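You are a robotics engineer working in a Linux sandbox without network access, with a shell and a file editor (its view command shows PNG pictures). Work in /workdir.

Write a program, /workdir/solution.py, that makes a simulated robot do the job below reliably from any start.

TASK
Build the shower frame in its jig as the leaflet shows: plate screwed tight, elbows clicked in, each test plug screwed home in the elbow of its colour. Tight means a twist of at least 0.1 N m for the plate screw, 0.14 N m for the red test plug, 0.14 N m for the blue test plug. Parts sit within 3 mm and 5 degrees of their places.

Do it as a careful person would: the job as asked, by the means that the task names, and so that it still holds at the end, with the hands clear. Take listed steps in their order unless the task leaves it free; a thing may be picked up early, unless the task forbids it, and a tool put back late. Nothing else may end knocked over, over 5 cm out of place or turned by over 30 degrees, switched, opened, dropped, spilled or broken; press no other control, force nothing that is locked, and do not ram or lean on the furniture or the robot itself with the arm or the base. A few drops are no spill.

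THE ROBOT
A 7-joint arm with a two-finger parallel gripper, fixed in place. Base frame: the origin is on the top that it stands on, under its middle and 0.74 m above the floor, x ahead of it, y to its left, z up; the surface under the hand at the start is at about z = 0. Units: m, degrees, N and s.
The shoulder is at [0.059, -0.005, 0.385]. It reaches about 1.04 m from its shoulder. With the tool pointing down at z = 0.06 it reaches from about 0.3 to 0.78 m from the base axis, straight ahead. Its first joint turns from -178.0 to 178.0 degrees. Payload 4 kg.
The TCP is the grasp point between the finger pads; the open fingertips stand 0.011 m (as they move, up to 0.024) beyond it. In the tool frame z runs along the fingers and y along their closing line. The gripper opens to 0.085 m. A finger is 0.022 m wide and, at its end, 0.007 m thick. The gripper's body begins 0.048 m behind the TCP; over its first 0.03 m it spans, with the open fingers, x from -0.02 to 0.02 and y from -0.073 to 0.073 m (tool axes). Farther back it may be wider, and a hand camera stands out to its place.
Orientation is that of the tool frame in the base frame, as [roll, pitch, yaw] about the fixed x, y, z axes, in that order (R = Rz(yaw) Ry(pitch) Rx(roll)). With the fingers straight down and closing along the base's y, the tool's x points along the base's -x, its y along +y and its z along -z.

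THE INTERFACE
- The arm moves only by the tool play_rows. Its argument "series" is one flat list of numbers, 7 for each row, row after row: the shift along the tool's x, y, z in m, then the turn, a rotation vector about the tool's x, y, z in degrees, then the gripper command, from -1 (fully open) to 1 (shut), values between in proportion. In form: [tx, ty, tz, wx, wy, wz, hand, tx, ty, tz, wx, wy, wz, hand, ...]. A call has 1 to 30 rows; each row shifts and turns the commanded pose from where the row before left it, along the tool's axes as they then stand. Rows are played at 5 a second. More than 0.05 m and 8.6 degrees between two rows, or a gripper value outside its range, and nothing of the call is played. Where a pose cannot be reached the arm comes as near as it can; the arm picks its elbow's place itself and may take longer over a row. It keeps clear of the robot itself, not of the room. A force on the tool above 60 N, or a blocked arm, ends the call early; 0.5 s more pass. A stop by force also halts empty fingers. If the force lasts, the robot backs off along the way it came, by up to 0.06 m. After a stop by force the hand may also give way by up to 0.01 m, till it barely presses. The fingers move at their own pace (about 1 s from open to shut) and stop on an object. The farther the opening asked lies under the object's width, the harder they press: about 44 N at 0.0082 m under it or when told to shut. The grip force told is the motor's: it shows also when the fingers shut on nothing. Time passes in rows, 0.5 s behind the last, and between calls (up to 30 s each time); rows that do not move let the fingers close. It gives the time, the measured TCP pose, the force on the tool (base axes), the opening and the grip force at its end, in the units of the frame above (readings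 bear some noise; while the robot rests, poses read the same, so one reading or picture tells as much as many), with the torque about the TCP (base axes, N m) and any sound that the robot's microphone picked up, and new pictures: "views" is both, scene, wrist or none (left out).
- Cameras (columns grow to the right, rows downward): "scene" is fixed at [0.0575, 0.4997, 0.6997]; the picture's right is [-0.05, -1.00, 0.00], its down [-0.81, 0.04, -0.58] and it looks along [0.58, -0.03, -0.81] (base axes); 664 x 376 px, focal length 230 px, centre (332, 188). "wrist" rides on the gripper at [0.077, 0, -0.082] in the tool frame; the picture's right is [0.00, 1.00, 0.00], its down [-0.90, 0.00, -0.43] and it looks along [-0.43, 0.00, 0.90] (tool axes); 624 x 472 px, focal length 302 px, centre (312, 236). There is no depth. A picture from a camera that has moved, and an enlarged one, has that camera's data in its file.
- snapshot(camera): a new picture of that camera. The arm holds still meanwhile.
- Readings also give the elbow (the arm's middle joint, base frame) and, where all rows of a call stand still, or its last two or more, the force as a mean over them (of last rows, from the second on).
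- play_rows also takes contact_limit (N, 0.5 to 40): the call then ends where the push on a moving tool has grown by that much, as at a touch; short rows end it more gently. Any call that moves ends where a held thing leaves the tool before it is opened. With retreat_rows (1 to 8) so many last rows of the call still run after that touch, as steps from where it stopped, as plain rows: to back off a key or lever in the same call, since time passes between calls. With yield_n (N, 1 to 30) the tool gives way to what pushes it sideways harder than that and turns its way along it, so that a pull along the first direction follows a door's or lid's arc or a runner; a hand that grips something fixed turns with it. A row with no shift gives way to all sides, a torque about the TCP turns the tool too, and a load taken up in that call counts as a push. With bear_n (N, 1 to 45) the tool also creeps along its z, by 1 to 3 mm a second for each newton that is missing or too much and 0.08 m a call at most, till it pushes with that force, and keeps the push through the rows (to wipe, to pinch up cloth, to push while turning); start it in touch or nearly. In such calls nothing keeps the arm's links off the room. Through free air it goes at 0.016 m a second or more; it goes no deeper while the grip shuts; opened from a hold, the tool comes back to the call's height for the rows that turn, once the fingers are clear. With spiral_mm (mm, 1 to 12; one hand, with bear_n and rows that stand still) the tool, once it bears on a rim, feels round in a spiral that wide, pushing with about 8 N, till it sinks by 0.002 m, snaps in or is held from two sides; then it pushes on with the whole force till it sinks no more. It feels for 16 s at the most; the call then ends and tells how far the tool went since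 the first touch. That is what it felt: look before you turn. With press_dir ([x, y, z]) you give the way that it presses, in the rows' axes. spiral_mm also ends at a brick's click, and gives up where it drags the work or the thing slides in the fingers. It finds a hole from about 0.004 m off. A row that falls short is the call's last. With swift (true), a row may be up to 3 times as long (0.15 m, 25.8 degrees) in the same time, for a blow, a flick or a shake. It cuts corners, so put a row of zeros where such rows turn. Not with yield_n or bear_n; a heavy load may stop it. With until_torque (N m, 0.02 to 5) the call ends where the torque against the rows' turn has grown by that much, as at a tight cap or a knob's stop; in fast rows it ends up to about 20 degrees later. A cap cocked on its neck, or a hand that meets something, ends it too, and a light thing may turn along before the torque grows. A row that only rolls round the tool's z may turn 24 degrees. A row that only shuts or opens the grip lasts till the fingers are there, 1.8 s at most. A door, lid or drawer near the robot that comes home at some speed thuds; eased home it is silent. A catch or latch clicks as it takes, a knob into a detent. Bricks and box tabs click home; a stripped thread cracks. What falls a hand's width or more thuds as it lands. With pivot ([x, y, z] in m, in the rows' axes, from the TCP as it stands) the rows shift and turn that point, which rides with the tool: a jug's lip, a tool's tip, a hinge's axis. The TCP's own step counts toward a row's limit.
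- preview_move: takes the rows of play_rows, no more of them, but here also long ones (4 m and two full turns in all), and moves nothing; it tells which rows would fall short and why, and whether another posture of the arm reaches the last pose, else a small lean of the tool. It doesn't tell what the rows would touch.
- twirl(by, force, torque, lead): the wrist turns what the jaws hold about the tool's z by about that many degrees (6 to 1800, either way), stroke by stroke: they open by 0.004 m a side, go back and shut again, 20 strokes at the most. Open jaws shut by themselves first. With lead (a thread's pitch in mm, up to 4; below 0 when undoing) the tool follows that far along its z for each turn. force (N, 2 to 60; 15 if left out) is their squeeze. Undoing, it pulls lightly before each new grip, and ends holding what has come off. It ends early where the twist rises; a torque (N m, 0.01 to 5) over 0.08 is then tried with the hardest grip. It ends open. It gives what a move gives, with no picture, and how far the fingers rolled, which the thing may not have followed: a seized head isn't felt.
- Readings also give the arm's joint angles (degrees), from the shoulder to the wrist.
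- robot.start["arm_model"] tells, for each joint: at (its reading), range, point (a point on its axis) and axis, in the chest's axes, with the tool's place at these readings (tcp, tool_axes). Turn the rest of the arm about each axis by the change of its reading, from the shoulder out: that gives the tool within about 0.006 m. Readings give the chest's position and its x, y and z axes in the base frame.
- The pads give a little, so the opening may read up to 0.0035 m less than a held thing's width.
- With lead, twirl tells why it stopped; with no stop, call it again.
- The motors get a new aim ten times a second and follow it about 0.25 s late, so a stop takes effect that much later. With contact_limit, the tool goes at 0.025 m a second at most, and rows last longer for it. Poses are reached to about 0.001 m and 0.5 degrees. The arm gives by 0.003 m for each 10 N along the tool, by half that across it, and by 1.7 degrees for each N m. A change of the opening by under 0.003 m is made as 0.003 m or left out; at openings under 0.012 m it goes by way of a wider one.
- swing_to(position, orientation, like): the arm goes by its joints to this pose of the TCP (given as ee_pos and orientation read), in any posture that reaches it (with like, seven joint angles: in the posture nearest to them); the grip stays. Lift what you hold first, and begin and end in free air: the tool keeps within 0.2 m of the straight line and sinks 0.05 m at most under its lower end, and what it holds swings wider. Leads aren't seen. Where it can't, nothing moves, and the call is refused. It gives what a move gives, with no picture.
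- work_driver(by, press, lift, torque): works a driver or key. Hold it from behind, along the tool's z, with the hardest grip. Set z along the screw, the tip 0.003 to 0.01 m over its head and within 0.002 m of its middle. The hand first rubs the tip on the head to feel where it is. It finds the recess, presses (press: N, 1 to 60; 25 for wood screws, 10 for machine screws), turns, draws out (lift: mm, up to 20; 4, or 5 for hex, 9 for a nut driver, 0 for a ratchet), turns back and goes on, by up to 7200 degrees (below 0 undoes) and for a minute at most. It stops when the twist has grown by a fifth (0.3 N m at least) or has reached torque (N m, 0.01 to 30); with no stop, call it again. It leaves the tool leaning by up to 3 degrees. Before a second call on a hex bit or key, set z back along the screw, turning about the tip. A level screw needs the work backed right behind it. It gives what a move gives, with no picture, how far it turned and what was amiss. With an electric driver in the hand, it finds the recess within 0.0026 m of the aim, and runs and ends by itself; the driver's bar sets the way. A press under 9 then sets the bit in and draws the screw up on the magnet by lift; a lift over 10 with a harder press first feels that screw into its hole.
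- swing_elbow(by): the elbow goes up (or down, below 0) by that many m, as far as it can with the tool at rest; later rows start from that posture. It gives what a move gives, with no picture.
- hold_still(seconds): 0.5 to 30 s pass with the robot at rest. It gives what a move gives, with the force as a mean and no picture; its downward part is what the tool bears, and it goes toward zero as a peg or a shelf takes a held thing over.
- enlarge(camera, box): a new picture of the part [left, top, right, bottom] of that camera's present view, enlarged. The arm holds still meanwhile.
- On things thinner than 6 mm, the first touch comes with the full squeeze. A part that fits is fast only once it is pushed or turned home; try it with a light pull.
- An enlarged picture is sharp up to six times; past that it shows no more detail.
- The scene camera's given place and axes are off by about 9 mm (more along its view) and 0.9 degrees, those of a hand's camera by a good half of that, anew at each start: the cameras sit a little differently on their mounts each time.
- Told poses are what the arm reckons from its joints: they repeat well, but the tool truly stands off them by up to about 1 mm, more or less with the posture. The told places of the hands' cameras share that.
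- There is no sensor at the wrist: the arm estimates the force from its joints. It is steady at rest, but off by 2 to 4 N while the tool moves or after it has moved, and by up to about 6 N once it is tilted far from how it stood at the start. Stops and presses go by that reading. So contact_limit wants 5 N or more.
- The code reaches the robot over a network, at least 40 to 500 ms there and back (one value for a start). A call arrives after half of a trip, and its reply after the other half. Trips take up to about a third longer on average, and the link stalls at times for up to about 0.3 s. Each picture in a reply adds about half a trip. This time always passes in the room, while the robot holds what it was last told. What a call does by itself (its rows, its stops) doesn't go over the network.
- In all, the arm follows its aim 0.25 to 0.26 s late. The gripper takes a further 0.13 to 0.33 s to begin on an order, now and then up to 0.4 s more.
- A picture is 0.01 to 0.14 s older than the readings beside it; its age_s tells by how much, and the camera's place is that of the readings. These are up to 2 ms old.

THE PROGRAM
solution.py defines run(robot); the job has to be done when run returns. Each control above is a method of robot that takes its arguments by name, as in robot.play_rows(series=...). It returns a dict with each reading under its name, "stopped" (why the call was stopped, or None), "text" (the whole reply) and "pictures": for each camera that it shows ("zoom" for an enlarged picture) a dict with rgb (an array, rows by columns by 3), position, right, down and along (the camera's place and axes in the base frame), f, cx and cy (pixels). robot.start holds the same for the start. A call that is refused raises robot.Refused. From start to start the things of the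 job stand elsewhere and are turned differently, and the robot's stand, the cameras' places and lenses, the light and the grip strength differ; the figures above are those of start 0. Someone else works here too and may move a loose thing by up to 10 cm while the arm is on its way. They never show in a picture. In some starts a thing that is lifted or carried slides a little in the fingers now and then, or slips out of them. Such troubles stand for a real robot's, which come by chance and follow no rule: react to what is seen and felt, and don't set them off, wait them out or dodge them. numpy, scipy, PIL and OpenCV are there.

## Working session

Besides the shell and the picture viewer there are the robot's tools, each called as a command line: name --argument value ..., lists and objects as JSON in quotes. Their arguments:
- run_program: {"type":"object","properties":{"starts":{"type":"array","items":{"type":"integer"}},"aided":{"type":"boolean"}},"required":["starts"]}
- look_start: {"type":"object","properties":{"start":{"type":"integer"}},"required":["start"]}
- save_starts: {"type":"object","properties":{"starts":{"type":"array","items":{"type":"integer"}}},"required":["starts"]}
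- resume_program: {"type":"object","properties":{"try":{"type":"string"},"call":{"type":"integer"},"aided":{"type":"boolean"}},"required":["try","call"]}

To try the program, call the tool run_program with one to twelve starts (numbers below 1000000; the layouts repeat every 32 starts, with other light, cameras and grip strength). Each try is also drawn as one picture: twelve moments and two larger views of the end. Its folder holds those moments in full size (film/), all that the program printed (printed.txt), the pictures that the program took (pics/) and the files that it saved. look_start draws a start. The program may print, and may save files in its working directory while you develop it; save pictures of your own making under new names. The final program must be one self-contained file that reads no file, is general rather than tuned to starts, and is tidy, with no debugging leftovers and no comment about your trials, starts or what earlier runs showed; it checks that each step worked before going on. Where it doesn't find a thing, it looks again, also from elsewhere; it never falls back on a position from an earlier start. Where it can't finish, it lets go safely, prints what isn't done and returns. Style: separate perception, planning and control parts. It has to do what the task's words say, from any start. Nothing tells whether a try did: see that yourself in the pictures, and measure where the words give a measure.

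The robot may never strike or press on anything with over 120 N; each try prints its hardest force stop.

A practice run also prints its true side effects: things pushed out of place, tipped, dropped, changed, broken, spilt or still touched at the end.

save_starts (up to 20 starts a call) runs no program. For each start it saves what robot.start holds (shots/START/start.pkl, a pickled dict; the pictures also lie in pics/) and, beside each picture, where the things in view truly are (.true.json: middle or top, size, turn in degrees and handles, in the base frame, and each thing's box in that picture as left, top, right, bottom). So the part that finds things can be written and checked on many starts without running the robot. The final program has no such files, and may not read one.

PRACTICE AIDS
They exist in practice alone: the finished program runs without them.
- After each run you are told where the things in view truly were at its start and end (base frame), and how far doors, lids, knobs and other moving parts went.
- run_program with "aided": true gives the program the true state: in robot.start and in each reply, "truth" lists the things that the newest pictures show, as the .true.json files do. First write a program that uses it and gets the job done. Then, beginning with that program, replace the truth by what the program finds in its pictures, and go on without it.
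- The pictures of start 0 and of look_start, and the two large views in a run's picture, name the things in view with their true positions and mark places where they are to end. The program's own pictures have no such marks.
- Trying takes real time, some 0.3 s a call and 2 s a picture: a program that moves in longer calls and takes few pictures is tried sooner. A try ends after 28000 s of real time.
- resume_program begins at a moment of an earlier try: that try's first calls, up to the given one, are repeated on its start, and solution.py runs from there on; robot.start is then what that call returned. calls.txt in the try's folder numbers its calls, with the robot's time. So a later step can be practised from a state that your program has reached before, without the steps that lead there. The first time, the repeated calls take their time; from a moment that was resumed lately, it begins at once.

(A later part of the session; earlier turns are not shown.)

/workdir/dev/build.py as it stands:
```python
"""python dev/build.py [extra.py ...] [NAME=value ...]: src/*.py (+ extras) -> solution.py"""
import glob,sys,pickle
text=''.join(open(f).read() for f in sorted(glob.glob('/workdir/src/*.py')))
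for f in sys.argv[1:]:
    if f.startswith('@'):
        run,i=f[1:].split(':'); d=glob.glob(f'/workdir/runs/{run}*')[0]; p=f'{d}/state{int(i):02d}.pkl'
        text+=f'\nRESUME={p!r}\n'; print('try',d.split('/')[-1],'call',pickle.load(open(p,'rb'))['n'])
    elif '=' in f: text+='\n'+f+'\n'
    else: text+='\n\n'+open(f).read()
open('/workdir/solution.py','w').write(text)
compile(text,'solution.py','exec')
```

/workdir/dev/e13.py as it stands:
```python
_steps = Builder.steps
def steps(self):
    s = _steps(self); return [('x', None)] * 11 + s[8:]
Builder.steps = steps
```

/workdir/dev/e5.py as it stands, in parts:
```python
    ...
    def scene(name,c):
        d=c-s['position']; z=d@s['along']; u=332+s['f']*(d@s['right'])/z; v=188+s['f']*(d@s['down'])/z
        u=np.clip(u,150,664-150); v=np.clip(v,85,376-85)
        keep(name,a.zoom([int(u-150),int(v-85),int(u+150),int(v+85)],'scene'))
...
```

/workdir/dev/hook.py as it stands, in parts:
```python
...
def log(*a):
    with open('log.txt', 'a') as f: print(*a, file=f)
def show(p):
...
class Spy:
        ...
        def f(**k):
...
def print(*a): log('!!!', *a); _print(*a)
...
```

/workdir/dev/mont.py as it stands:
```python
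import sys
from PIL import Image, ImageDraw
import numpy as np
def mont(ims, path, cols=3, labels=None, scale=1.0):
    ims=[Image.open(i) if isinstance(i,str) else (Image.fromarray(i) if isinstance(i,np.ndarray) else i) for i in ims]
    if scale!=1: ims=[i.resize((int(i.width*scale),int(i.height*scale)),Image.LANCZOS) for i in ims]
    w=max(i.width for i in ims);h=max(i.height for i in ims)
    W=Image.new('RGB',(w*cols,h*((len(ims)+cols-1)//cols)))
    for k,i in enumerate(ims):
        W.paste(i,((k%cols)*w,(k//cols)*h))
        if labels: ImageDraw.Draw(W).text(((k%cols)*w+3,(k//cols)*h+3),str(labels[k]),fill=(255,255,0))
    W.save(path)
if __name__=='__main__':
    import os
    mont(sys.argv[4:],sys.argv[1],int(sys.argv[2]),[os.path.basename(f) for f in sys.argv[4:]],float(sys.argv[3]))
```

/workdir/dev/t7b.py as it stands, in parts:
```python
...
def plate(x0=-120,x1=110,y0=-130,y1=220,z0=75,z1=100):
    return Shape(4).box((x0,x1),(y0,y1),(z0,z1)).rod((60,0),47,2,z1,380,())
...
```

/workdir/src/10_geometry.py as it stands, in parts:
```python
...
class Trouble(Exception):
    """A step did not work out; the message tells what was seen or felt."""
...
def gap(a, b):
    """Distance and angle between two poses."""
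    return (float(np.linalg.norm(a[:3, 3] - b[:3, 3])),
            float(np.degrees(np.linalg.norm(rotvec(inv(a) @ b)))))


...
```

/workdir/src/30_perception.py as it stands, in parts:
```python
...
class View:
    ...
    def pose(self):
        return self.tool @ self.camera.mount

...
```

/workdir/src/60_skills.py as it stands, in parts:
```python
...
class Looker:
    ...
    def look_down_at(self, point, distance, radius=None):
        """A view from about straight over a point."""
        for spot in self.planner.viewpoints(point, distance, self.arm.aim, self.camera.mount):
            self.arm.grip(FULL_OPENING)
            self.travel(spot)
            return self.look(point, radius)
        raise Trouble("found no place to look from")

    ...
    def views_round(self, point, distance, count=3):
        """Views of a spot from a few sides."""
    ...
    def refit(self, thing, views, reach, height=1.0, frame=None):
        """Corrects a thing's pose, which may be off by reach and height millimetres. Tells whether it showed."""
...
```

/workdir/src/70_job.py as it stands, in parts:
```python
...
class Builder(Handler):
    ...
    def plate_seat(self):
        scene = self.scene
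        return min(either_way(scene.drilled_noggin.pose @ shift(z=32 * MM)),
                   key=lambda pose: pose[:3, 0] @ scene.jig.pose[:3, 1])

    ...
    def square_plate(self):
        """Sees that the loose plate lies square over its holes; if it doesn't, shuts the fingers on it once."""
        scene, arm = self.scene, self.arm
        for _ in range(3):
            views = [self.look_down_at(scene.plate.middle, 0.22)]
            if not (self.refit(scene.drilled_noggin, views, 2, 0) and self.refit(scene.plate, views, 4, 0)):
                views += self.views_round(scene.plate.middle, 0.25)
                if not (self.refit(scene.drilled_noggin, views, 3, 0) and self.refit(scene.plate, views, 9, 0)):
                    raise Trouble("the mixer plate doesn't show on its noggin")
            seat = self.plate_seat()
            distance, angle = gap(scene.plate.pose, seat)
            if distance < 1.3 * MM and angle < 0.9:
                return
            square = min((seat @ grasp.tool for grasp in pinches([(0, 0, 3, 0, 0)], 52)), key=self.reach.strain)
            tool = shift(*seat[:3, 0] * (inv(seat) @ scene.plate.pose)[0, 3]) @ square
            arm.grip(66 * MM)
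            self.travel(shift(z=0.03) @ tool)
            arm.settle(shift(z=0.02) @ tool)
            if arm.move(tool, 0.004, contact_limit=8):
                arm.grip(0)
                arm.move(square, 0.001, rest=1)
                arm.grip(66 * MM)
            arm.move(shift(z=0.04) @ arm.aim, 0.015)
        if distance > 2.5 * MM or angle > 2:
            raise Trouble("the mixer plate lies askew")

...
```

```bash
cd /workdir && cat src/40_planning.py src/42_grasps.py; cat dev/L dev/S.py
```

```text
# =============================================================================
# Planning: what the arm can reach, what the hand would hit, and ways between poses
# =============================================================================

FULL_OPENING = 0.085


def paced(poses, step):
    """Rows along a chain of poses that start and end gently, at most step metres each."""
    costs = [1e-9]
    for a, b in zip(poses, poses[1:]):
        distance, angle = gap(a, b)
        rolled = angle_between(a[:3, 2], b[:3, 2]) < 0.05 and distance < 0.01 * MM
        costs.append(max(distance / step, angle / (16 if rolled else min(8, 300 * step)), 1e-9))
    marks = np.cumsum(costs)
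    count = int(np.ceil(marks[-1] + 2))
    speed = np.minimum(1, np.minimum(np.arange(count) + 1, count - np.arange(count)) / 3)
    rows = []
    for mark in np.cumsum(speed) / speed.sum() * marks[-1]:
        i = int(np.clip(np.searchsorted(marks, mark), 1, len(poses) - 1))
        rows.append(blend(poses[i - 1], poses[i], np.clip(1 - (marks[i] - mark) / costs[i], 0, 1)))
    return rows


class Reach:
    """The arm with its elbow up, as two links between the shoulder and the wrist."""

    def __init__(self, start):
        model = start["arm_model"]
        points = np.array(model["point"]) + start["chest position"]
        self.shoulder = np.r_[points[0, :2], points[1, 2]]
        self.upper = np.linalg.norm(points[3] - points[1])
        self.fore = np.linalg.norm(points[5] - points[3])
        self.hand = np.linalg.norm(np.array(model["tcp"]) - model["point"][5])

    def to_polar(self, pose):
        """Radius, azimuth, height, roll and the two parts of the lean, as the first joint sees them."""
        offset = pose[:3, 3] - self.shoulder
        azimuth = heading(offset)
        local = turn(EZ, -azimuth) @ pose
        lean = unit(np.cross(-EZ, local[:3, 2])) * np.radians(angle_between(-EZ, local[:3, 2]))
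        roll = heading((twist([0, 0, 0, *-lean]) @ local)[:3, 0])
        return np.array([np.hypot(*offset[:2]), azimuth, pose[2, 3], roll, *np.degrees(lean[:2])])

    def from_polar(self, polar):
        radius, azimuth, height, roll, *lean = polar
        return (flat(*self.shoulder[:2], height, azimuth) @ twist([radius, 0, 0, *np.radians(lean), 0])
                @ tool_down((0, 0, 0), roll))

    def arc(self, a, b, wound=0.0):
        """Poses from a to b round the first joint, so that the wrist never winds past its end."""
        ends = self.to_polar(a), self.to_polar(b)
        if abs(wound) > 90:
            ends[0][3] = wound + wrap(ends[0][3] - wound)
        change = np.abs(ends[1] - ends[0])
        count = int(max(gap(a, b)[0] / 0.02, change[[1, 4, 5]].max() / 3, change[3] / 8)) + 2
        return [self.from_polar(polar) for polar in np.linspace(*ends, count)]

    def posture(self, pose):
        """About the joint angles for a pose, with the places of the elbow and the wrist; None out of reach."""
        wrist = pose[:3, 3] - self.hand * pose[:3, 2]
        offset = wrist - self.shoulder
        span = np.linalg.norm(offset)
        cosine = (span ** 2 - self.upper ** 2 - self.fore ** 2) / (2 * self.upper * self.fore)
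        if not np.cos(np.radians(142)) < cosine < np.cos(np.radians(16)):
            return None
        fold = np.arccos(cosine)
        lean = np.arccos(offset[2] / span) - np.arctan2(self.fore * np.sin(fold), self.upper + self.fore * cosine)
        upper = turn(EZ, heading(offset)) @ turn(EY, np.degrees(lean))
        hand = inv(upper @ turn(EY, np.degrees(fold))) @ pose @ turn(EZ, 180)
        side = wrap(heading(hand[:3, 2]), 180)
        bend = np.degrees(np.arctan2((turn(EZ, -side) @ hand)[0, 2], hand[2, 2]))
        roll = heading((turn(EY, -bend) @ turn(EZ, -side) @ hand)[:3, 0])
        joints = np.array([heading(offset), np.degrees(lean), 0, np.degrees(fold), -side, bend, -roll])
        return joints, self.shoulder + self.upper * upper[:3, 2], wrist

    def strain(self, pose):
        """How awkward a pose is: about 0 if easy, 1 if near a limit, infinite if out of reach."""
        posture = self.posture(pose)
        if posture is None:
            return np.inf
        azimuth, _, _, fold, side, bend, roll = posture[0]
        winding = max(abs(wrap(side + roll)), abs(self.to_polar(pose)[3]))
        if winding > 160 or abs(bend) > 108 or abs(azimuth) > 125:
            return np.inf
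        return float(ramp(winding, 90, 160) ** 2 * 3 + ramp(fold, 135, 142) + ramp(fold, 40, 16)
                     + ramp(abs(bend), 85, 108) + ramp(abs(side) * abs(np.sin(np.radians(bend))), 20, 70))


def distance_between(shape, pose, other, other_pose, horizon):
    """About the gap between two shapes, or the horizon if it is wider than that."""
    nearest = horizon
    for a, b, relative in ((shape, other, inv(other_pose) @ pose), (other, shape, inv(pose) @ other_pose)):
        points = apply(relative, a.probes)
        low, high = b.bounds
        if np.any(points.min(0) > high + horizon) or np.any(points.max(0) < low - horizon):
            return horizon
        points = points[np.all((points > low - horizon) & (points < high + horizon), axis=1)]
        if len(points):
            nearest = min(nearest, b.distance(points).min())
    return nearest


class Planner:
    """Chooses grasps, places to look from and ways, among the things of the scene."""

    HORIZON = 0.02

    def __init__(self, reach, scene):
        self.reach, self.scene = reach, scene

    def clearance(self, tool, opening, load=None, ignore=(), bench=True):
        """The least gap from the hand, its load and the forearm to all that isn't ignored."""
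        scene, posture = self.scene, self.reach.posture(tool)
        if posture is None:
            return -np.inf
        moving = [(hand_shape(round(opening, 3), True), tool)]
        if load:
            moving.append((load.thing.shape, tool @ load.hold))
        standing = scene.bodies(*ignore, load and load.thing)
        if scene.jig.pose is not None:
            standing.append((scene.room, scene.jig.pose))
        gaps = [distance_between(*a, *b, self.HORIZON) for a in moving for b in standing]
        forearm = np.linspace(posture[1], posture[2], 6)
        gaps += [shape.distance(apply(inv(pose), forearm)).min() - 0.06 for shape, pose in standing
                 if shape in (scene.room, scene.leaflet.shape)]
        if bench:
            gaps += [apply(pose, shape.probes)[:, 2].min() - scene.level for shape, pose in moving]
        return min(gaps)

    def is_free(self, poses, margin, *state, **options):
        return (all(np.isfinite(self.reach.strain(pose)) for pose in poses[1:])
                and all(self.clearance(pose, *state, **options) >= margin for pose in poses))

    def cruising_height(self, tool, opening, load):
        """The height of the TCP at which the hand and its load pass over anything loose on the bench."""
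        lowest = apply(tool, hand_shape(round(opening, 3), True).probes)[:, 2].min()
        if load:
            lowest = min(lowest, apply(tool @ load.hold, load.thing.shape.probes)[:, 2].min())
        return self.scene.level + 0.085 + tool[2, 3] - lowest

    def climb(self, pose, height, *state):
        """A chain of poses from a pose up to a height, if need be out from under something."""
        top = shift(z=max(0, height - pose[2, 3])) @ pose
        margin = min(self.clearance(pose, *state) - 1 * MM, 3 * MM)
        outward = unit(pose[:3, 3] * (1, 1, 0))
        for aside in (0, 0.02, 0.04, 0.07, -0.03, -0.06):
            for first in ((0.005, 0.025) if aside else (0,)):
                low = shift(z=min(first, top[2, 3] - pose[2, 3])) @ pose
                chain = [pose, low, shift(*(aside * outward)) @ low, shift(*(aside * outward)) @ top]
                if self.is_free(sampled(chain), margin, *state):
                    return chain
        return None

    def route(self, start, goal, opening, load=None, wound=0.0):
        """Legs, each a chain of poses, that lead from start to goal without touching anything."""
        state = opening, load
        floor = max(self.cruising_height(pose, *state) for pose in (start, goal))
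        margin = min(0.015, *(self.clearance(pose, *state) - 1 * MM for pose in (start, goal)))
        near = gap(start, goal)[0] < 0.06 and gap(start, goal)[1] < 20
        if near and self.is_free(sampled([start, goal]), margin, *state):
            return [[start, goal]]
        for height in floor + np.array([0, 0.03, 0.06, 0.1, 0.15, 0.22]):
            up, down = self.climb(start, height, *state), self.climb(goal, height, *state)
            if up is None or down is None:
                continue
            ends = [self.reach.to_polar(pose) for pose in (up[-1], down[-1])]
            room = np.clip(min(self.clearance(leg[-1], *state) for leg in (up, down)) - 2 * MM, 4 * MM, 0.012)
            for radius in (None, 0.42, 0.34, 0.5):
                stops = [] if radius is None else [self.reach.from_polar([radius, *end[1:]]) for end in ends]
                stops = [up[-1], *stops, down[-1]]
                arc = [pose for a, b in zip(stops, stops[1:]) for pose in self.reach.arc(a, b, wound * (a is up[-1]))]
                if all(self.reach.posture(pose) for pose in arc) and all(self.clearance(pose, *state) > room for pose in arc):
                    return [leg for leg in (up, arc, down[::-1]) if gap(leg[0], leg[-1]) > (0.1 * MM, 0) or leg is arc]
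        raise Trouble("found no free way for the hand")

    def viewpoints(self, point, distance, near, mount):
        """Poses from which the camera sees a point from above, those nearest to a given pose first."""
        options = []
        azimuth = heading(point - self.reach.shoulder)
        for roll, lean in itertools.product(range(-120, 121, 30), (0, -20, 20, -40)):
            tool = self.reach.from_polar([0.4, azimuth, 0, roll, 0, lean])
            tool[:3, 3] = point - tool[:3, :3] @ (mount[:3, 3] + distance * turn(EY, -17)[:3, 2])
            cost = self.reach.strain(tool) + abs(lean) / 25 + gap(near, tool)[1] / 120
            options.append((cost, len(options), tool))
        return (tool for cost, _, tool in sorted(options)
                if np.isfinite(cost) and self.clearance(tool, FULL_OPENING) > 0.015)

    def choose(self, thing, grasps, seats):
        """The easiest grasp with which a thing can be taken and put on one of its seats."""
        options = []
        for grasp, seat in itertools.product(grasps, seats):
            strain = sum(self.reach.strain(pose @ grasp.tool) for pose in (thing.pose, seat))
            options.append((grasp.cost + strain, len(options), grasp, seat))
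        best = None
        for cost, _, grasp, seat in sorted(options):
            if not np.isfinite(cost) or best and best[0] <= cost:
                break
            for spare in grasp.spares:
                opening = grasp.width + 2 * spare
                room = self.room_for(thing, thing.pose @ grasp.tool, grasp.width, opening)
                if room > 0.7 * MM:
                    room = min(room, self.room_for(thing, seat @ grasp.tool, grasp.width, grasp.width + 8 * MM))
                total = cost + 3 * ramp(min(room, spare), 5 * MM, 0) ** 2
                if room > 0.7 * MM and (not best or total < best[0]):
                    best = total, grasp, seat, opening
        if not best:
            raise Trouble(f"found no way to take the {thing.name}")
        return best[1:]

    def can_take(self, thing, grasps, seats):
        try:
            return bool(self.choose(thing, grasps, seats))
        except Trouble:
            return False

    def clear_spots(self, thing, resting, grasps, near):
        """Poses resting(x, y, z, yaw) on free bench, with room for the grasps, close to the thing and a point."""
        options = []
        for radius, azimuth, yaw in itertools.product((0.33, 0.4, 0.47, 0.54), range(-100, 91, 8), range(0, 360, 30)):
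            x, y, _ = apply(turn(EZ, azimuth), (radius, 0, 0)) + self.reach.shoulder
            pose = resting(x, y, self.scene.level, azimuth + yaw)
            way = np.linalg.norm(pose[:3, 3] - thing.middle) + np.linalg.norm(pose[:3, 3] - near)
            options.append((3 * way + min(self.reach.strain(pose @ grasp.tool) for grasp in grasps), len(options), pose))
        free = (pose for cost, _, pose in sorted(options) if np.isfinite(cost)
                and self.scene.vacant(apply(pose, thing.shape.probes)[:, :2], thing).all()
                and all(distance_between(thing.shape, pose, *body, 0.03) >= 0.03 for body in self.scene.bodies(thing))
                and any(self.room_for(thing, pose @ grasp.tool, grasp.width, grasp.width + 0.02) > 0.012 for grasp in grasps))
        return list(itertools.islice(free, 12))

    def room_for(self, thing, tool, width, opening):
        """The least gap round the fingers as they come down to a pose and close."""
        gaps = [self.clearance(shift(z=rise) @ tool, wide, ignore=[thing], bench=False)
                for rise, wide in ((0, opening), (0, width), (0.015, opening), (0.04, opening), (0.08, opening))]
        return min(gaps)


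def sampled(chain):
    """Poses close enough together along a chain to check it for collisions."""
    poses = chain[:1]
    for a, b in zip(chain, chain[1:]):
        count = int(np.ceil(max(gap(a, b)[0] / 0.015, gap(a, b)[1] / 5) - 1e-6))
        poses += [blend(a, b, (i + 1) / count) for i in range(count)]
    return poses


Grasp = collections.namedtuple("Grasp", "tool width spares cost")
Load = collections.namedtuple("Load", "thing hold width")


def pinches(spots, width, leans=(0,), spares=(10, 6, 3.5)):
    """Grasps in a thing's axes that close across it. A spot is (x, y, z of the fingertips, yaw, cost)."""
    grasps = []
    for (x, y, z, yaw, cost), flip, lean in itertools.product(spots, (0, 180), leans):
        sine = np.sin(np.radians(lean))
        tips = flat(x * MM, y * MM, z * MM, yaw + flip) @ shift(-9 * MM * sine, 0, 8 * MM * abs(sine))
        tool = tips @ turn(EY, lean) @ tool_down((0, 0, fingertip(width * MM)), 0)
        grasps.append(Grasp(tool, width * MM, [spare * MM for spare in spares], cost + abs(lean) / 25))
    return grasps


LEANS = (0, 12, -12, 24, -24, 36, -36)


def stud_grasps():
    return pinches([(0, 0, 38, 0, 0), (0, 0, 46, 0, 0.7)], 38, LEANS)


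def noggin_grasps():
    return pinches([(0, 0, 7, 0, 0), (0, 0, 17, 0, 0.7), (20, 0, 7, 0, 1), (-20, 0, 7, 0, 1)], 45, LEANS)


def plate_grasps():
    across = pinches([(0, 0, 4, 0, 0), (15, 0, 4, 0, 0.5), (-15, 0, 4, 0, 0.5)], 52, LEANS, (8, 4, 2.5))
    flanges = pinches([(0, 24.9, 5, 0, 1), (0, -24.9, 5, 0, 1.3)], 2.2, LEANS, (8, 6))
    return across + flanges


def slanted_screw_grasps():
    """The pads' lower corners take a lying screw's head, so that the shank stands out well before the tips."""
    grasps, depth = [], 3 * MM
    for slant, cost in ((50, 0), (46, 0.4), (42, 1)):
        sine, cosine = np.sin(np.radians(slant)), np.cos(np.radians(slant))
        aside = 11 * MM + (depth * cosine - 5.6 * MM) / sine
        tool = (shift(z=1.7 * MM) @ turn(EY, slant - 79) @ tool_down((0, 0, 0), 180)
                @ shift(aside, 0, depth - fingertip(11 * MM)))
        grasps.append(Grasp(tool, 11 * MM, (5 * MM, 3 * MM), cost))
    return grasps


def upright_screw_grasps(yaws):
    return pinches([(0, 0, -2.7, yaw, 0) for yaw in yaws], 11, spares=(4, 3))


def lying_screw_grasps():
    """From above, across the head or else from the head to the tip."""
    across = pinches([(x, 0, -5.4, 0, abs(x - 1.5) / 10) for x in (1.5, -5, 8)], 11, spares=(5, 3, 2))
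    leaning = pinches([(1.5, 0, -5.4, 0, 0)], 11, (15, -15, 30, -30), (5, 3, 2))
    along = pinches([(-5.5, y, -5.4, 90, 1.5) for y in (0, -7.5, 7.5)], 20.5, (0, 15, -15), (5, 3))
    return [grasp._replace(tool=turn(EY, -79) @ grasp.tool) for grasp in across + leaning + along]


def elbow_grasps():
    return pinches([(90, 0, 4, 0, 0), (72, 0, 4, 0, 0.5), (50, 0, 4, 0, 1)], 15, LEANS)


def plug_grasps():
    return pinches([(0, 0, 18, 0, 0)], 9.6, LEANS) + pinches([(0, 0, 13, 90, 0.3)], 33.4, LEANS, (7, 4))
#!/bin/bash
# L run from to : compact log
python3 - "$@" <<'P'
import sys,re,glob
t=open(glob.glob(f'/workdir/runs/{sys.argv[1]}*/log.txt')[0]).read().split('\n'); a,b=sys.argv[2],sys.argv[3] if len(sys.argv)>3 else 'zzz'
on=False
for l in t:
    if l.startswith('=== '+a+' ') or l.startswith('  #'+a[1:]+' ') and a[0]=='c': on=True
    elif l.startswith('=== '+b+' ') or l.startswith('  #'+b[1:]+' ') and b[0]=='c': break
    if on:
        l=re.sub('the force on the tool changed.*got','contact',l); l=l.replace('play_rows','p').replace("'contact_limit': ",'cl').replace(', ',',')
        if len(sys.argv)<=4: l=re.sub(r' q\[.*?\] ez\S+','',l); l=re.sub(r' T\[.*?\]','',l)
        print(l[:420])
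P
import glob,pickle,time,sys,json
exec(''.join(open(f).read() for f in sorted(glob.glob('/workdir/src/*.py'))))
from mont import mont
np.set_printoptions(suppress=True,linewidth=170,precision=2)
def survey_of(path,cache={}):
    import os
    cam=Camera(); V=[View(p,T,w,cam) for p,T,w in pickle.load(open(path+'/survey.pkl','rb'))]
    if os.path.exists(path+'/cal.pkl'): cam.mount,z=pickle.load(open(path+'/cal.pkl','rb'))
    else: z=cam.calibrate(V); pickle.dump((cam.mount,z),open(path+'/cal.pkl','wb'))
    return V,z
def overlay(v,items,others=(),free=False):
    im=np.ascontiguousarray(v.rgb.copy())
    for sh,pose in items:
        eye=apply(inv(pose),v.pose[:3,3]); P,T=sh.outline_from(eye); P=apply(pose,P[~sh.hides(eye,P)])
        uv=v.project(P)[0]; ok=v.shows(P,others) if not free else np.all((uv>3)&(uv<v.size-4),1)
        for p in uv[ok]: im[int(round(p[1])),int(round(p[0]))]=(0,255,0); im[int(round(p[1])),int(round(p[0]))+1]=(0,255,0)
    return im
def truth(n):
    T=[]
    for c in ('scene','wrist'):
        for t in json.load(open(f'/workdir/shots/{n%32}/pics/000_{c}.true.json'))['things']:
            if not any(t['name']==u['name'] and t['centre']==u['centre'] for u in T): T.append(t)
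    return T
def load_fit(run,k):
    name,p0,p1,vs,mount,slack,frame,poses=pickle.load(open(glob.glob(f'/workdir/runs/{run}*/fit{k:03d}.pkl')[0],'rb'))
    cam=Camera(); cam.mount=mount; sc=Scene(); by={t.name:t for t in sc.things}
    for n,p in poses.items(): by[n].pose=p
    V=[View(p,T,w,cam,l and Load(by[l[0]],l[1],w)) for p,T,w,l in vs]
    return by.get(name),p0,p1,V,sc
def grid(ims,cols,w=400,path='/tmp/a.png'):
    from PIL import Image
    ims=[cv2.resize(im,(w,int(w*0.756)),interpolation=cv2.INTER_AREA) for im in ims]
    while len(ims)%cols: ims.append(ims[0]*0)
    Image.fromarray(np.vstack([np.hstack(ims[i:i+cols]) for i in range(0,len(ims),cols)])).save(path)
def load_state(run,i):
    st=pickle.load(open(glob.glob(f'/workdir/runs/{run}*/state{i:02d}.pkl')[0],'rb'))
    sc=Scene(); by={t.name:t for t in sc.things}
    for n,p,ip in st['things']: by[n].pose,by[n].in_place=p,ip
    sc.__dict__.update(st['scene']); r=Reach.__new__(Reach); r.__dict__.update(st['reach'])
    return st,sc,Planner(r,sc)
```

```bash
cd /workdir && python - <<'E'
p='dev/hook.py'; s=open(p).read()
s=s.replace("with open('log.txt', 'a') as f: print(*a, file=f)","with open('log.txt', 'a') as f: f.write(' '.join(map(str, a)) + '\\n')")
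open(p,'w').write(s)
E
python dev/build.py dev/hook.py dev/e13.py @023_start0:11
```

```text
try 023_start0 call 302
```

resume_program --try "023_start0" --call 302 --aided true

```text
start 0: the program ran to its end; ended at 804 s after 175 calls; force stops 0; side effects: none; picture: runs/029_start0/film.png
truly, at the start (base frame, m): housed stud middle [0.274, 0.603, 0.032], turned -19.0 degrees; housed stud middle [0.362, -0.053, 0.032], turned -180.0 degrees; drilled noggin middle [0.423, 0.498, 0.016], turned 1.0 degrees; clip noggin middle [0.234, 0.396, 0.029], turned 174.0 degrees; mixer plate middle [0.467, 0.235, 0.01], turned -97.0 degrees; plate screw middle [0.569, -0.085, 0.004], turned -20.0 degrees; red elbow tail middle [0.206, -0.218, 0.02], turned -88.0 degrees; red test plug middle [0.39, -0.211, 0.019], turned -92.0 degrees; plate screw middle [0.429, -0.133, 0.004], turned -22.0 degrees; blue elbow tail middle [0.214, -0.143, 0.02], turned -99.0 degrees; blue test plug middle [0.475, -0.167, 0.019], turned -16.0 degrees; leaflet middle [0.623, 0.16, 0.133], turned -90.0 degrees
truly, at the end (base frame, m): housed stud middle [0.296, 0.301, 0.047], turned 0.0 degrees; housed stud middle [0.296, 0.031, 0.047], turned 180.0 degrees; drilled noggin middle [0.357, 0.165, 0.062], turned 90.0 degrees; clip noggin middle [0.236, 0.165, 0.075], turned -90.0 degrees; mixer plate middle [0.358, 0.165, 0.088], turned -91.0 degrees; plate screw middle [0.357, 0.14, 0.081], turned -73.0 degrees; red elbow tail middle [0.206, -0.218, 0.02], turned -88.0 degrees; red test plug middle [0.39, -0.211, 0.019], turned -92.0 degrees; plate screw middle [0.357, 0.19, 0.081], turned 40.0 degrees; blue elbow tail middle [0.214, -0.143, 0.02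], turned -99.0 degrees; blue test plug middle [0.475, -0.167, 0.019], turned -16.0 degrees; leaflet middle [0.623, 0.16, 0.133], turned -90.0 degrees
mixer plate square: the mixer plate lies askew
mixer plate square: the mixer plate lies askew
mixer plate square: the mixer plate lies askew
mixer plate square: the mixer plate lies askew
mixer plate square: the mixer plate lies askew
<run_path>.Trouble: GAVE UP mixer plate square
```

```bash
cd /workdir && dev/L 029 11 | head -70 | cut -c1-200
```

```text
=== 11 mixer plate square (call 302,cpu 0)
  #303 p 1  t544.3 [357.1,141.8,158.6] [180.0,-0.1,-0.1] F[1.1,-0.6,0.1] w85.1 g0
  #304 swing_elbow 0 {'by': 0.15221252661042062} t547.3 [357.2,141.7,158.6] [180.0,-0.1,-0.1] F[1.5,-1.1,-0.5] w85.1 g0
  #305 p 6  t549.0 [343.8,165.2,210.4] [-179.9,0.0,-0.6] F[0.7,-1.8,0.1] w85.1 g0
 fit1 refit drilled noggin s0.68 n333 (356.0 166.5 46.2 y90.17 t0.2) d[ 0.23  0.31 -0.  ][0.   0.   0.14]
 fit2 refit mixer plate s0.65 n862 (354.5 166.0 75.2 y-88.42 t0.2) d[ 0.4  -2.03 -0.01][ 0.   -0.    1.72]
  #307 p 1  t550.7 [343.8,165.1,210.2] [180.0,0.0,-0.6] F[0.8,-1.7,0.1] w65.9 g0
  #308 p 16  t554.6 [356.0,165.9,131.8] [-179.9,0.0,90.3] F[0.9,-1.3,0.8] w65.9 g0
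  #309 p 5  t556.2 [356.7,165.8,121.5] [-179.9,0.0,90.3] F[0.1,-1.3,-0.1] w65.9 g0
  #310 p 7 {cl8} t558.1 [355.7,166.3,101.4] [-179.9,0.0,90.4] F[0.9,-0.6,0.0] w65.9 g0
  #311 p 1  t560.0 [356.5,166.2,101.5] [-179.8,0.0,90.1] F[0.4,-1.7,-0.6] w52.1 g43
  #312 p 4  t561.3 [356.5,166.2,101.5] [-179.9,-0.1,90.2] F[0.3,-0.6,1.0] w52.1 g43
  #313 p 1  t562.5 [356.6,166.3,101.4] [-179.9,-0.1,90.1] F[1.5,-1.2,-0.4] w66.3 g0
  #314 p 5  t564.2 [356.3,166.7,142.0] [-179.9,-0.1,90.1] F[1.4,-1.8,-0.1] w66.3 g0
  #315 p 1  t565.4 [356.2,166.8,141.9] [-179.9,-0.1,90.1] F[1.4,-1.5,-0.1] w85.1 g0
  #316 p 6  t567.2 [355.9,154.2,210.3] [-179.9,-0.1,89.6] F[1.1,-2.5,-0.4] w85.1 g0
 fit3 refit drilled noggin s0.45 n212 (355.4 166.6 46.2 y90.23 t0.2) d[ 0.16  0.6  -0.  ][0.   0.   0.05]
 fit4 refit mixer plate s0.78 n725 (356.5 166.3 75.2 y-89.68 t0.2) d[-0.28  2.01  0.01][-0.    0.   -1.26]
  #318 p 1  t568.7 [355.8,154.2,210.2] [-179.9,-0.1,89.7] F[1.0,-2.5,-0.4] w66.3 g0
  #319 p 6  t570.5 [355.2,165.7,131.4] [179.8,0.0,90.1] F[0.2,-0.8,0.0] w66.3 g0
  #320 p 5  t572.1 [355.9,166.6,121.8] [179.8,0.0,90.1] F[1.4,0.1,-0.6] w66.3 g0
  #321 p 8 {cl8} t574.2 [355.5,166.8,101.6] [179.9,0.0,90.2] F[1.0,-0.3,-0.3] w66.3 g0
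  #322 p 1  t576.1 [356.0,165.6,101.6] [-179.9,0.0,90.2] F[1.3,-1.7,-1.0] w52.1 g43
  #323 p 4  t577.5 [356.0,165.8,101.6] [-179.9,0.0,90.2] F[1.3,-2.2,-1.2] w52.1 g43
  #324 p 1  t578.6 [355.9,166.6,101.5] [-179.9,-0.2,90.3] F[1.2,-1.6,-0.3] w66.3 g0
  #325 p 5  t580.2 [355.4,165.7,141.7] [180.0,-0.2,90.3] F[0.4,-0.5,-0.5] w66.3 g0
  #326 p 1  t581.6 [355.6,166.0,141.8] [180.0,-0.2,90.2] F[0.6,-1.4,-0.8] w85.1 g0
  #327 p 6  t583.4 [358.4,154.4,210.0] [-179.8,-0.2,89.3] F[0.4,-0.4,-1.0] w85.1 g0
 fit5 refit drilled noggin s0.53 n235 (356.8 166.2 46.2 y89.85 t0.2) d[-0.47 -1.4   0.  ][-0.   -0.   -0.38]
 fit6 refit mixer plate s0.78 n712 (355.9 166.4 75.2 y-89.70 t0.2) d[-0.14 -0.62 -0.  ][-0.    0.   -0.02]
  #329 p 1  t584.7 [358.4,154.4,209.9] [-179.8,-0.2,89.3] F[0.4,-0.3,-0.8] w66.3 g0
  #330 p 6  t586.5 [356.7,165.8,131.1] [-179.8,-0.1,89.7] F[0.9,-0.8,-0.5] w66.3 g0
  #331 p 5  t588.1 [357.2,166.0,122.4] [-179.8,-0.1,89.7] F[0.6,-1.1,-0.7] w66.3 g0
  #332 p 8 {cl8} t590.3 [356.9,167.0,101.2] [-179.8,-0.1,89.7] F[0.7,-1.2,-1.0] w66.3 g0
  #333 p 1  t592.3 [356.5,167.1,101.6] [-179.8,-0.1,90.1] F[0.8,-2.5,-0.1] w52.1 g43
  #334 p 4  t593.7 [356.5,166.5,101.6] [-179.9,-0.2,90.1] F[1.2,-0.9,0.1] w52.1 g43
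  #335 p 1  t594.9 [356.5,166.6,101.8] [-179.8,-0.2,90.1] F[1.3,-1.6,0.1] w66.3 g0
  #336 p 5  t596.4 [357.3,166.1,141.6] [-179.9,-0.2,90.1] F[0.3,-1.7,-0.7] w66.3 g0
!!! mixer plate square: the mixer plate lies askew
  #337 p 1  t597.4 [357.3,166.1,141.4] [-179.9,-0.2,90.1] F[0.3,-1.7,-0.8] w71.6 g0
  #338 p 7  t599.3 [357.2,166.4,181.6] [-179.9,-0.2,90.1] F[1.8,-1.1,-0.7] w71.6 g0
  #339 p 1  t600.7 [357.1,166.5,181.5] [-179.9,-0.2,90.1] F[1.8,-1.1,-0.7] w85.1 g0
  #340 p 5  t602.3 [356.9,154.3,210.4] [-179.9,-0.2,89.6] F[1.3,-1.1,0.5] w85.1 g0
 fit7 refit drilled noggin s0.49 n199 (357.6 165.6 46.2 y89.38 t0.2) d[-0.53 -0.76  0.  ][-0.   -0.   -0.47]
 fit8 refit mixer plate s0.75 n710 (356.2 166.0 75.2 y-89.86 t0.2) d[0.48 0.38 0.  ][-0.    0.   -0.16]
  #342 p 1  t603.8 [356.9,154.3,210.2] [-179.9,-0.2,89.6] F[1.3,-1.2,0.6] w66.3 g0
  #343 p 6  t605.6 [358.1,166.0,131.3] [-179.8,-0.2,89.6] F[0.7,-1.8,-0.2] w66.3 g0
  #344 p 5  t607.2 [357.9,166.1,121.4] [-179.8,-0.2,89.6] F[1.7,-1.6,-0.2] w66.3 g0
  #345 p 7 {cl8} t609.1 [357.5,166.3,101.9] [-179.8,-0.2,89.6] F[2.2,-1.8,0.3] w66.3 g0
  #346 p 1  t611.0 [357.2,165.5,102.0] [179.8,-0.1,89.4] F[1.8,-1.7,1.4] w52.1 g43
  #347 p 4  t612.4 [357.3,165.6,102.0] [179.8,-0.2,89.4] F[1.5,-1.6,1.1] w52.1 g43
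  #348 p 1  t613.5 [357.3,165.6,101.0] [179.8,-0.2,89.4] F[2.3,-1.9,0.5] w66.3 g0
  #349 p 5  t615.1 [357.8,165.5,142.1] [179.7,-0.2,89.4] F[0.4,-1.1,0.0] w66.3 g0
  #350 p 1  t616.3 [357.8,165.5,142.0] [179.8,-0.2,89.4] F[0.4,-1.1,-0.1] w85.1 g0
  #351 p 6  t618.1 [357.3,154.4,210.7] [179.7,-0.2,89.4] F[0.2,-1.6,-0.3] w85.1 g0
 fit9 refit drilled noggin s0.52 n237 (356.3 164.2 46.2 y90.09 t0.2) d[-1.44  1.29  0.  ][0.   0.   0.71]
 fit10 refit mixer plate s0.77 n721 (357.5 166.0 75.2 y-90.20 t0.2) d[-0.01  1.24  0.  ][-0.    0.   -0.35]
  #353 p 1  t619.6 [357.2,154.4,210.5] [179.8,-0.2,89.4] F[0.1,-1.5,-0.3] w66.3 g0
  #354 p 6  t621.4 [356.6,165.8,131.5] [180.0,-0.1,89.8] F[0.5,-1.0,0.1] w66.3 g0
  #355 p 5  t623.0 [356.8,165.7,121.5] [180.0,-0.1,89.8] F[-0.6,-2.0,0.2] w66.3 g0
  #356 p 7 {cl8} t624.9 [356.2,165.0,101.5] [-179.9,-0.1,90.3] F[1.2,-1.4,-0.7] w66.3 g0
  #357 p 1  t626.8 [356.6,165.5,101.8] [179.9,-0.1,90.2] F[0.2,-1.3,0.5] w52.1 g44
  #358 p 5  t628.4 [356.7,164.5,101.7] [179.9,-0.1,90.2] F[0.1,-0.3,-0.5] w52.1 g43
  #359 p 1  t629.5 [356.5,163.6,101.6] [179.9,-0.1,90.2] F[0.6,-1.4,0.0] w66.3 g0
  #360 p 5  t631.1 [356.6,163.8,141.1] [179.9,-0.2,90.2] F[1.0,-1.9,-0.5] w66.3 g0
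  #361 p 1  t632.5 [356.5,163.7,141.1] [179.9,-0.2,90.2] F[1.0,-1.9,-0.6] w85.1 g0
  #362 p 6  t634.3 [358.8,153.9,210.5] [-179.9,-0.2,89.2] F[1.0,-0.2,-0.6] w85.1 g0
 fit11 refit drilled noggin s0.53 n230 (357.6 165.2 46.2 y89.50 t0.2) d[ 0.98 -1.34 -0.  ][-0.   -0.   -0.58]
 fit12 refit mixer plate s0.79 n695 (356.6 164.5 75.2 y-90.14 t0.2) d[ 1.46 -0.9  -0.  ][ 0.   -0.    0.07]
  #364 p 1  t635.8 [358.7,154.1,210.3] [-179.8,0.3,89.2] F[1.2,-0.9,-0.9] w66.3 g0Traceback (most recent call last):
  File "<stdin>", line 10, in <module>
BrokenPipeError: [Errno 32] Broken pipe
```

```bash
cd /workdir && python - <<'E'
p='src/70_job.py'; s=open(p).read()
old=s[s.index("        scene, arm = self.scene, self.arm\n        for _ in range(3):\n            views = [self.look_down_at(scene.plate.middle"):s.index("            distance, angle = gap(scene.plate.pose, seat)")]
new='''        scene, arm, seat = self.scene, self.arm, self.plate_seat()
        scene.plate.pose[2, 3] = seat[2, 3]
        for _ in range(3):
            if not (self.refit(scene.plate, [self.look_down_at(scene.plate.middle, 0.22)], 4, 0)
                    or self.refit(scene.plate, self.views_round(scene.plate.middle, 0.25), 9, 0)):
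                raise Trouble("the mixer plate doesn't show on its noggin")
'''
s=s.replace(old,new)
open(p,'w').write(s)
E
python dev/build.py dev/hook.py dev/e13.py @023_start0:11
```

```text
try 023_start0 call 302
```

resume_program --try "023_start0" --call 302 --aided true

```text
start 0: the program ran to its end; ended at 1332 s after 491 calls; force stops 1, the hardest at 60 N; side effects: none; picture: runs/030_start0/film.png
truly, at the start (base frame, m): housed stud middle [0.274, 0.603, 0.032], turned -19.0 degrees; housed stud middle [0.362, -0.053, 0.032], turned -180.0 degrees; drilled noggin middle [0.423, 0.498, 0.016], turned 1.0 degrees; clip noggin middle [0.234, 0.396, 0.029], turned 174.0 degrees; mixer plate middle [0.467, 0.235, 0.01], turned -97.0 degrees; plate screw middle [0.569, -0.085, 0.004], turned -20.0 degrees; red elbow tail middle [0.206, -0.218, 0.02], turned -88.0 degrees; red test plug middle [0.39, -0.211, 0.019], turned -92.0 degrees; plate screw middle [0.429, -0.133, 0.004], turned -22.0 degrees; blue elbow tail middle [0.214, -0.143, 0.02], turned -99.0 degrees; blue test plug middle [0.475, -0.167, 0.019], turned -16.0 degrees; leaflet middle [0.623, 0.16, 0.133], turned -90.0 degrees
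truly, at the end (base frame, m): housed stud middle [0.296, 0.301, 0.047], turned 0.0 degrees; housed stud middle [0.296, 0.031, 0.047], turned -180.0 degrees; drilled noggin middle [0.356, 0.166, 0.062], turned 90.0 degrees; clip noggin middle [0.235, 0.166, 0.075], turned -90.0 degrees; mixer plate middle [0.356, 0.166, 0.087], turned -90.0 degrees; plate screw middle [0.356, 0.141, 0.075], turned -83.0 degrees; red elbow tail middle [0.276, 0.241, 0.101], turned -90.0 degrees; red test plug middle [0.357, 0.24, 0.129], turned -31.0 degrees; plate screw middle [0.356, 0.191, 0.075], turned 49.0 degrees; blue elbow tail middle [0.275, 0.091, 0.101], turned -90.0 degrees; blue test plug middle [0.356, 0.091, 0.129], turned -59.0 degrees; leaflet middle [0.623, 0.16, 0.133], turned -90.0 degrees; orange screwdriver middle [0.403, -0.315, 0.015], turned 5.0 degrees
```

```bash
cd /workdir && grep -n "===\|heard\|!!!\|stopped" runs/030*/log.txt | cut -c1-260 | sed 's/q\[.*ez[0-9.]*//; s/play_rows/p/' | head -70
```

```text
1:=== 11 mixer plate square (call 302, cpu 0)
18:=== 12 first plate screw tight (call 317, cpu 1)
23:  #322 p 13 {'contact_limit': 6} t576.8 [356.7, 191.3, 105.3] [-179.8, 0.0, 142.7] F[1.7, -0.9, 1.0] T[0.16, 0.2, 0.18] w15.2 g0  stopped in row 11: the force on the tool changed by as much as was asked; the comm
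121:  #408 p 5 {'until_torque': 0.1} t724.2 [355.4, 190.8, 105.3] [179.8, -0.1, 135.3] F[0.5, -0.7, 0.4] T[0.21, 0.01, -0.07] w10.4 g43  stopped in row 3: the torque grew by the amount asked; the commanded pose is 
126:  #413 p 8  t730.1 [354.9, 191.2, 110.0] [179.7, 0.0, 139.7] F[0.7, -1.2, 0.6] T[0.3, 0.05, 0.0] w0.0 g35  stopped in row 3: the force on the tool passed its limit at 60 N (the readings are from after the stop)
132:  #419 p 5 {'until_torque': 0.1} t738.6 [356.1, 190.2, 106.0] [-179.6, 0.0, 138.8] F[0.7, -0.7, -0.6] T[0.04, 0.15, 0.09] w10.4 g44  stopped in row 3: the torque grew by the amount asked; the commanded pose is 
137:=== 13 second plate screw tight (call 422, cpu 2)
142:  #427 p 12 {'contact_limit': 6} t751.2 [355.5, 140.9, 105.2] [-179.9, -0.2, 135.8] F[0.5, -1.5, 1.1] T[0.2, 0.15, 0.2] w14.4 g0  stopped in row 11: the force on the tool changed by as much as was asked; the co
233:  #507 p 5 {'until_torque': 0.1} t882.2 [353.9, 142.0, 105.6] [-179.8, -0.1, 119.8] F[1.7, -1.6, -0.2] T[0.36, 0.19, 0.04] w10.4 g44  stopped in row 5: the torque grew by the amount asked; the commanded pose is
243:  #517 p 5 {'until_torque': 0.1} t897.0 [354.9, 140.5, 106.0] [180.0, 0.2, 128.2] F[1.6, -2.3, 1.0] T[0.29, 0.2, 0.01] w10.4 g44  stopped in row 3: the torque grew by the amount asked; the commanded pose is now
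248:=== 14 red elbow clicked in (call 520, cpu 3)
278:  #548 p 11 {'contact_limit': 6} t952.4 [355.3, 240.5, 146.5] [179.9, -0.1, 39.3] F[0.6, -1.8, -0.1] T[0.24, 0.26, 0.06] w18.4 g0  stopped in row 10: the force on the tool changed by as much as was asked; the com
279:  #549 p 7 {'bear_n': 25} t954.4 [355.4, 240.9, 144.7] [179.9, -0.3, 39.3] F[-3.6, -4.7, 23.3] T[0.17, 0.29, 0.06] w19.2 g2  heard: snap
283:=== 15 blue elbow clicked in (call 551, cpu 5)
312:  #578 p 11 {'contact_limit': 6} t1003.5 [355.8, 91.3, 146.5] [179.9, 0.0, 17.2] F[1.3, -1.8, 1.3] T[0.27, 0.13, 0.18] w19.6 g0  stopped in row 10: the force on the tool changed by as much as was asked; the command
314:  #580 p 7 {'bear_n': 35} t1007.4 [356.5, 91.2, 144.7] [180.0, 0.0, 17.2] F[-2.7, -3.4, 35.2] T[0.15, 0.21, 0.16] w18.4 g10  heard: snap
315:  #581 p 7 {'bear_n': 2} t1008.7 [356.1, 91.3, 145.0] [180.0, 0.2, 17.1] F[0.6, -1.5, 0.6] T[0.29, 0.03, 0.12] w19.2 g0  stopped in row 4: the held thing left the tool; the commanded pose is now the measured one
318:=== 16 red test plug in its elbow (call 582, cpu 6)
337:  #599 p 9 {'contact_limit': 6} t1041.0 [355.9, 240.3, 155.5] [-179.7, -0.1, -30.1] F[1.2, 0.1, 1.2] T[-0.04, 0.13, 0.21] w10.1 g44  heard: pop stopped in row 9: the force on the tool changed by as much as was
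338:  #600 p 1  t1042.1 [355.9, 240.3, 155.4] [-179.7, -0.1, -30.1] F[1.2, 0.2, 0.6] T[-0.05, 0.1, 0.22] w19.6 g0  heard: snap
342:=== 17 red test plug tight (call 602, cpu 8)
392:  #652 p 12 {'until_torque': 0.4} t1128.6 [356.1, 241.2, 143.6] [179.8, 0.1, 60.3] F[-0.2, -2.3, 5.4] T[0.14, -0.06, 0.13] w34.0 g43  heard: pop
393:  #653 p 1  t1130.4 [356.0, 241.3, 143.6] [179.8, 0.0, 60.3] F[0.7, -1.0, 0.3] T[0.14, 0.0, 0.11] w43.1 g0  heard: snap
399:  #659 p 12 {'until_torque': 0.4} t1138.4 [356.1, 241.4, 143.4] [-179.8, 0.1, -29.9] F[-0.7, -0.2, 4.3] T[0.34, 0.0, -0.03] w34.0 g44  heard: pop
400:  #660 p 1  t1140.0 [356.1, 241.5, 143.4] [-179.9, 0.1, -30.0] F[0.3, -1.1, -0.1] T[0.26, -0.07, -0.05] w43.1 g0  heard: snap
406:  #666 p 12 {'until_torque': 0.4} t1150.8 [357.2, 241.1, 143.2] [179.9, -0.3, 60.5] F[-0.4, -2.8, 5.9] T[0.28, -0.05, 0.29] w34.0 g44  heard: pop
413:  #673 p 12 {'until_torque': 0.4} t1158.3 [357.2, 241.2, 142.6] [179.7, 0.0, 57.2] F[0.6, -0.2, 1.2] T[0.23, -0.11, 0.1] w34.4 g44  stopped in row 2: the torque grew by the amount asked; the commanded pose is 
420:  #680 p 10 {'until_torque': 0.4} t1166.2 [356.3, 239.8, 143.0] [-180.0, 0.1, 54.0] F[1.2, -0.3, 0.3] T[0.1, 0.03, 0.11] w34.8 g44  stopped in row 3: the torque grew by the amount asked; the commanded pose is 
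427:  #687 p 10 {'until_torque': 0.4} t1174.2 [356.4, 240.1, 143.2] [179.9, 0.1, 55.8] F[2.2, -0.5, 0.8] T[0.19, 0.18, 0.17] w34.4 g43  stopped in row 2: the torque grew by the amount asked; the commanded pose is 
432:=== 18 blue test plug in its elbow (call 690, cpu 9)
452:  #708 p 9 {'contact_limit': 6} t1208.2 [355.9, 91.1, 159.7] [-179.9, -0.1, -60.0] F[0.3, -1.2, 0.9] T[0.22, 0.12, 0.24] w10.1 g43  stopped in row 9: the force on the tool changed by as much as was asked; the 
457:=== 19 blue test plug tight (call 711, cpu 10)
464:  #718 p 12 {'until_torque': 0.4} t1224.7 [356.9, 90.9, 147.1] [-179.9, 0.0, -149.7] F[0.9, -1.9, 6.6] T[0.07, -0.05, 0.11] w34.0 g44  heard: pop
465:  #719 p 1  t1226.2 [356.5, 90.9, 147.2] [-179.9, 0.0, -149.7] F[0.1, -1.7, 0.1] T[0.17, -0.08, 0.07] w43.1 g0  heard: snap
471:  #725 p 12 {'until_torque': 0.4} t1236.1 [355.7, 90.2, 146.3] [180.0, 0.2, -149.5] F[0.4, -0.6, 7.9] T[0.15, 0.28, 0.06] w34.0 g44  heard: pop
472:  #726 p 1  t1237.7 [355.6, 90.0, 146.3] [180.0, 0.2, -149.5] F[2.1, -0.7, 1.0] T[0.16, 0.24, 0.06] w43.1 g0  heard: snap
478:  #732 p 12 {'until_torque': 0.4} t1247.5 [355.8, 90.5, 146.3] [-179.9, 0.2, -149.4] F[0.8, -3.0, 5.9] T[0.21, 0.1, 0.11] w34.0 g44  heard: pop
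479:  #733 p 1  t1249.0 [355.7, 90.6, 146.3] [-179.9, 0.1, -149.4] F[1.4, -1.4, 0.2] T[0.21, 0.09, 0.09] w43.1 g0  heard: snap
520:  #774 p 12 {'until_torque': 0.4} t1311.8 [356.8, 91.0, 143.3] [-180.0, -0.1, 28.3] F[2.6, 0.7, 0.0] T[0.06, 0.2, -0.19] w34.8 g44  stopped in row 2: the torque grew by the amount asked; the commanded pose is
529:  #783 p 10 {'until_torque': 0.4} t1321.8 [356.0, 90.6, 144.1] [179.8, -0.1, 23.3] F[1.2, -1.4, 0.9] T[0.31, -0.04, 0.02] w34.8 g44  stopped in row 3: the torque grew by the amount asked; the commanded pose i
536:  #790 p 10 {'until_torque': 0.4} t1329.2 [355.7, 90.5, 143.0] [179.8, 0.1, 27.3] F[1.9, -1.4, 0.5] T[0.45, 0.11, 0.12] w34.4 g43  stopped in row 2: the torque grew by the amount asked; the commanded pose is 
```

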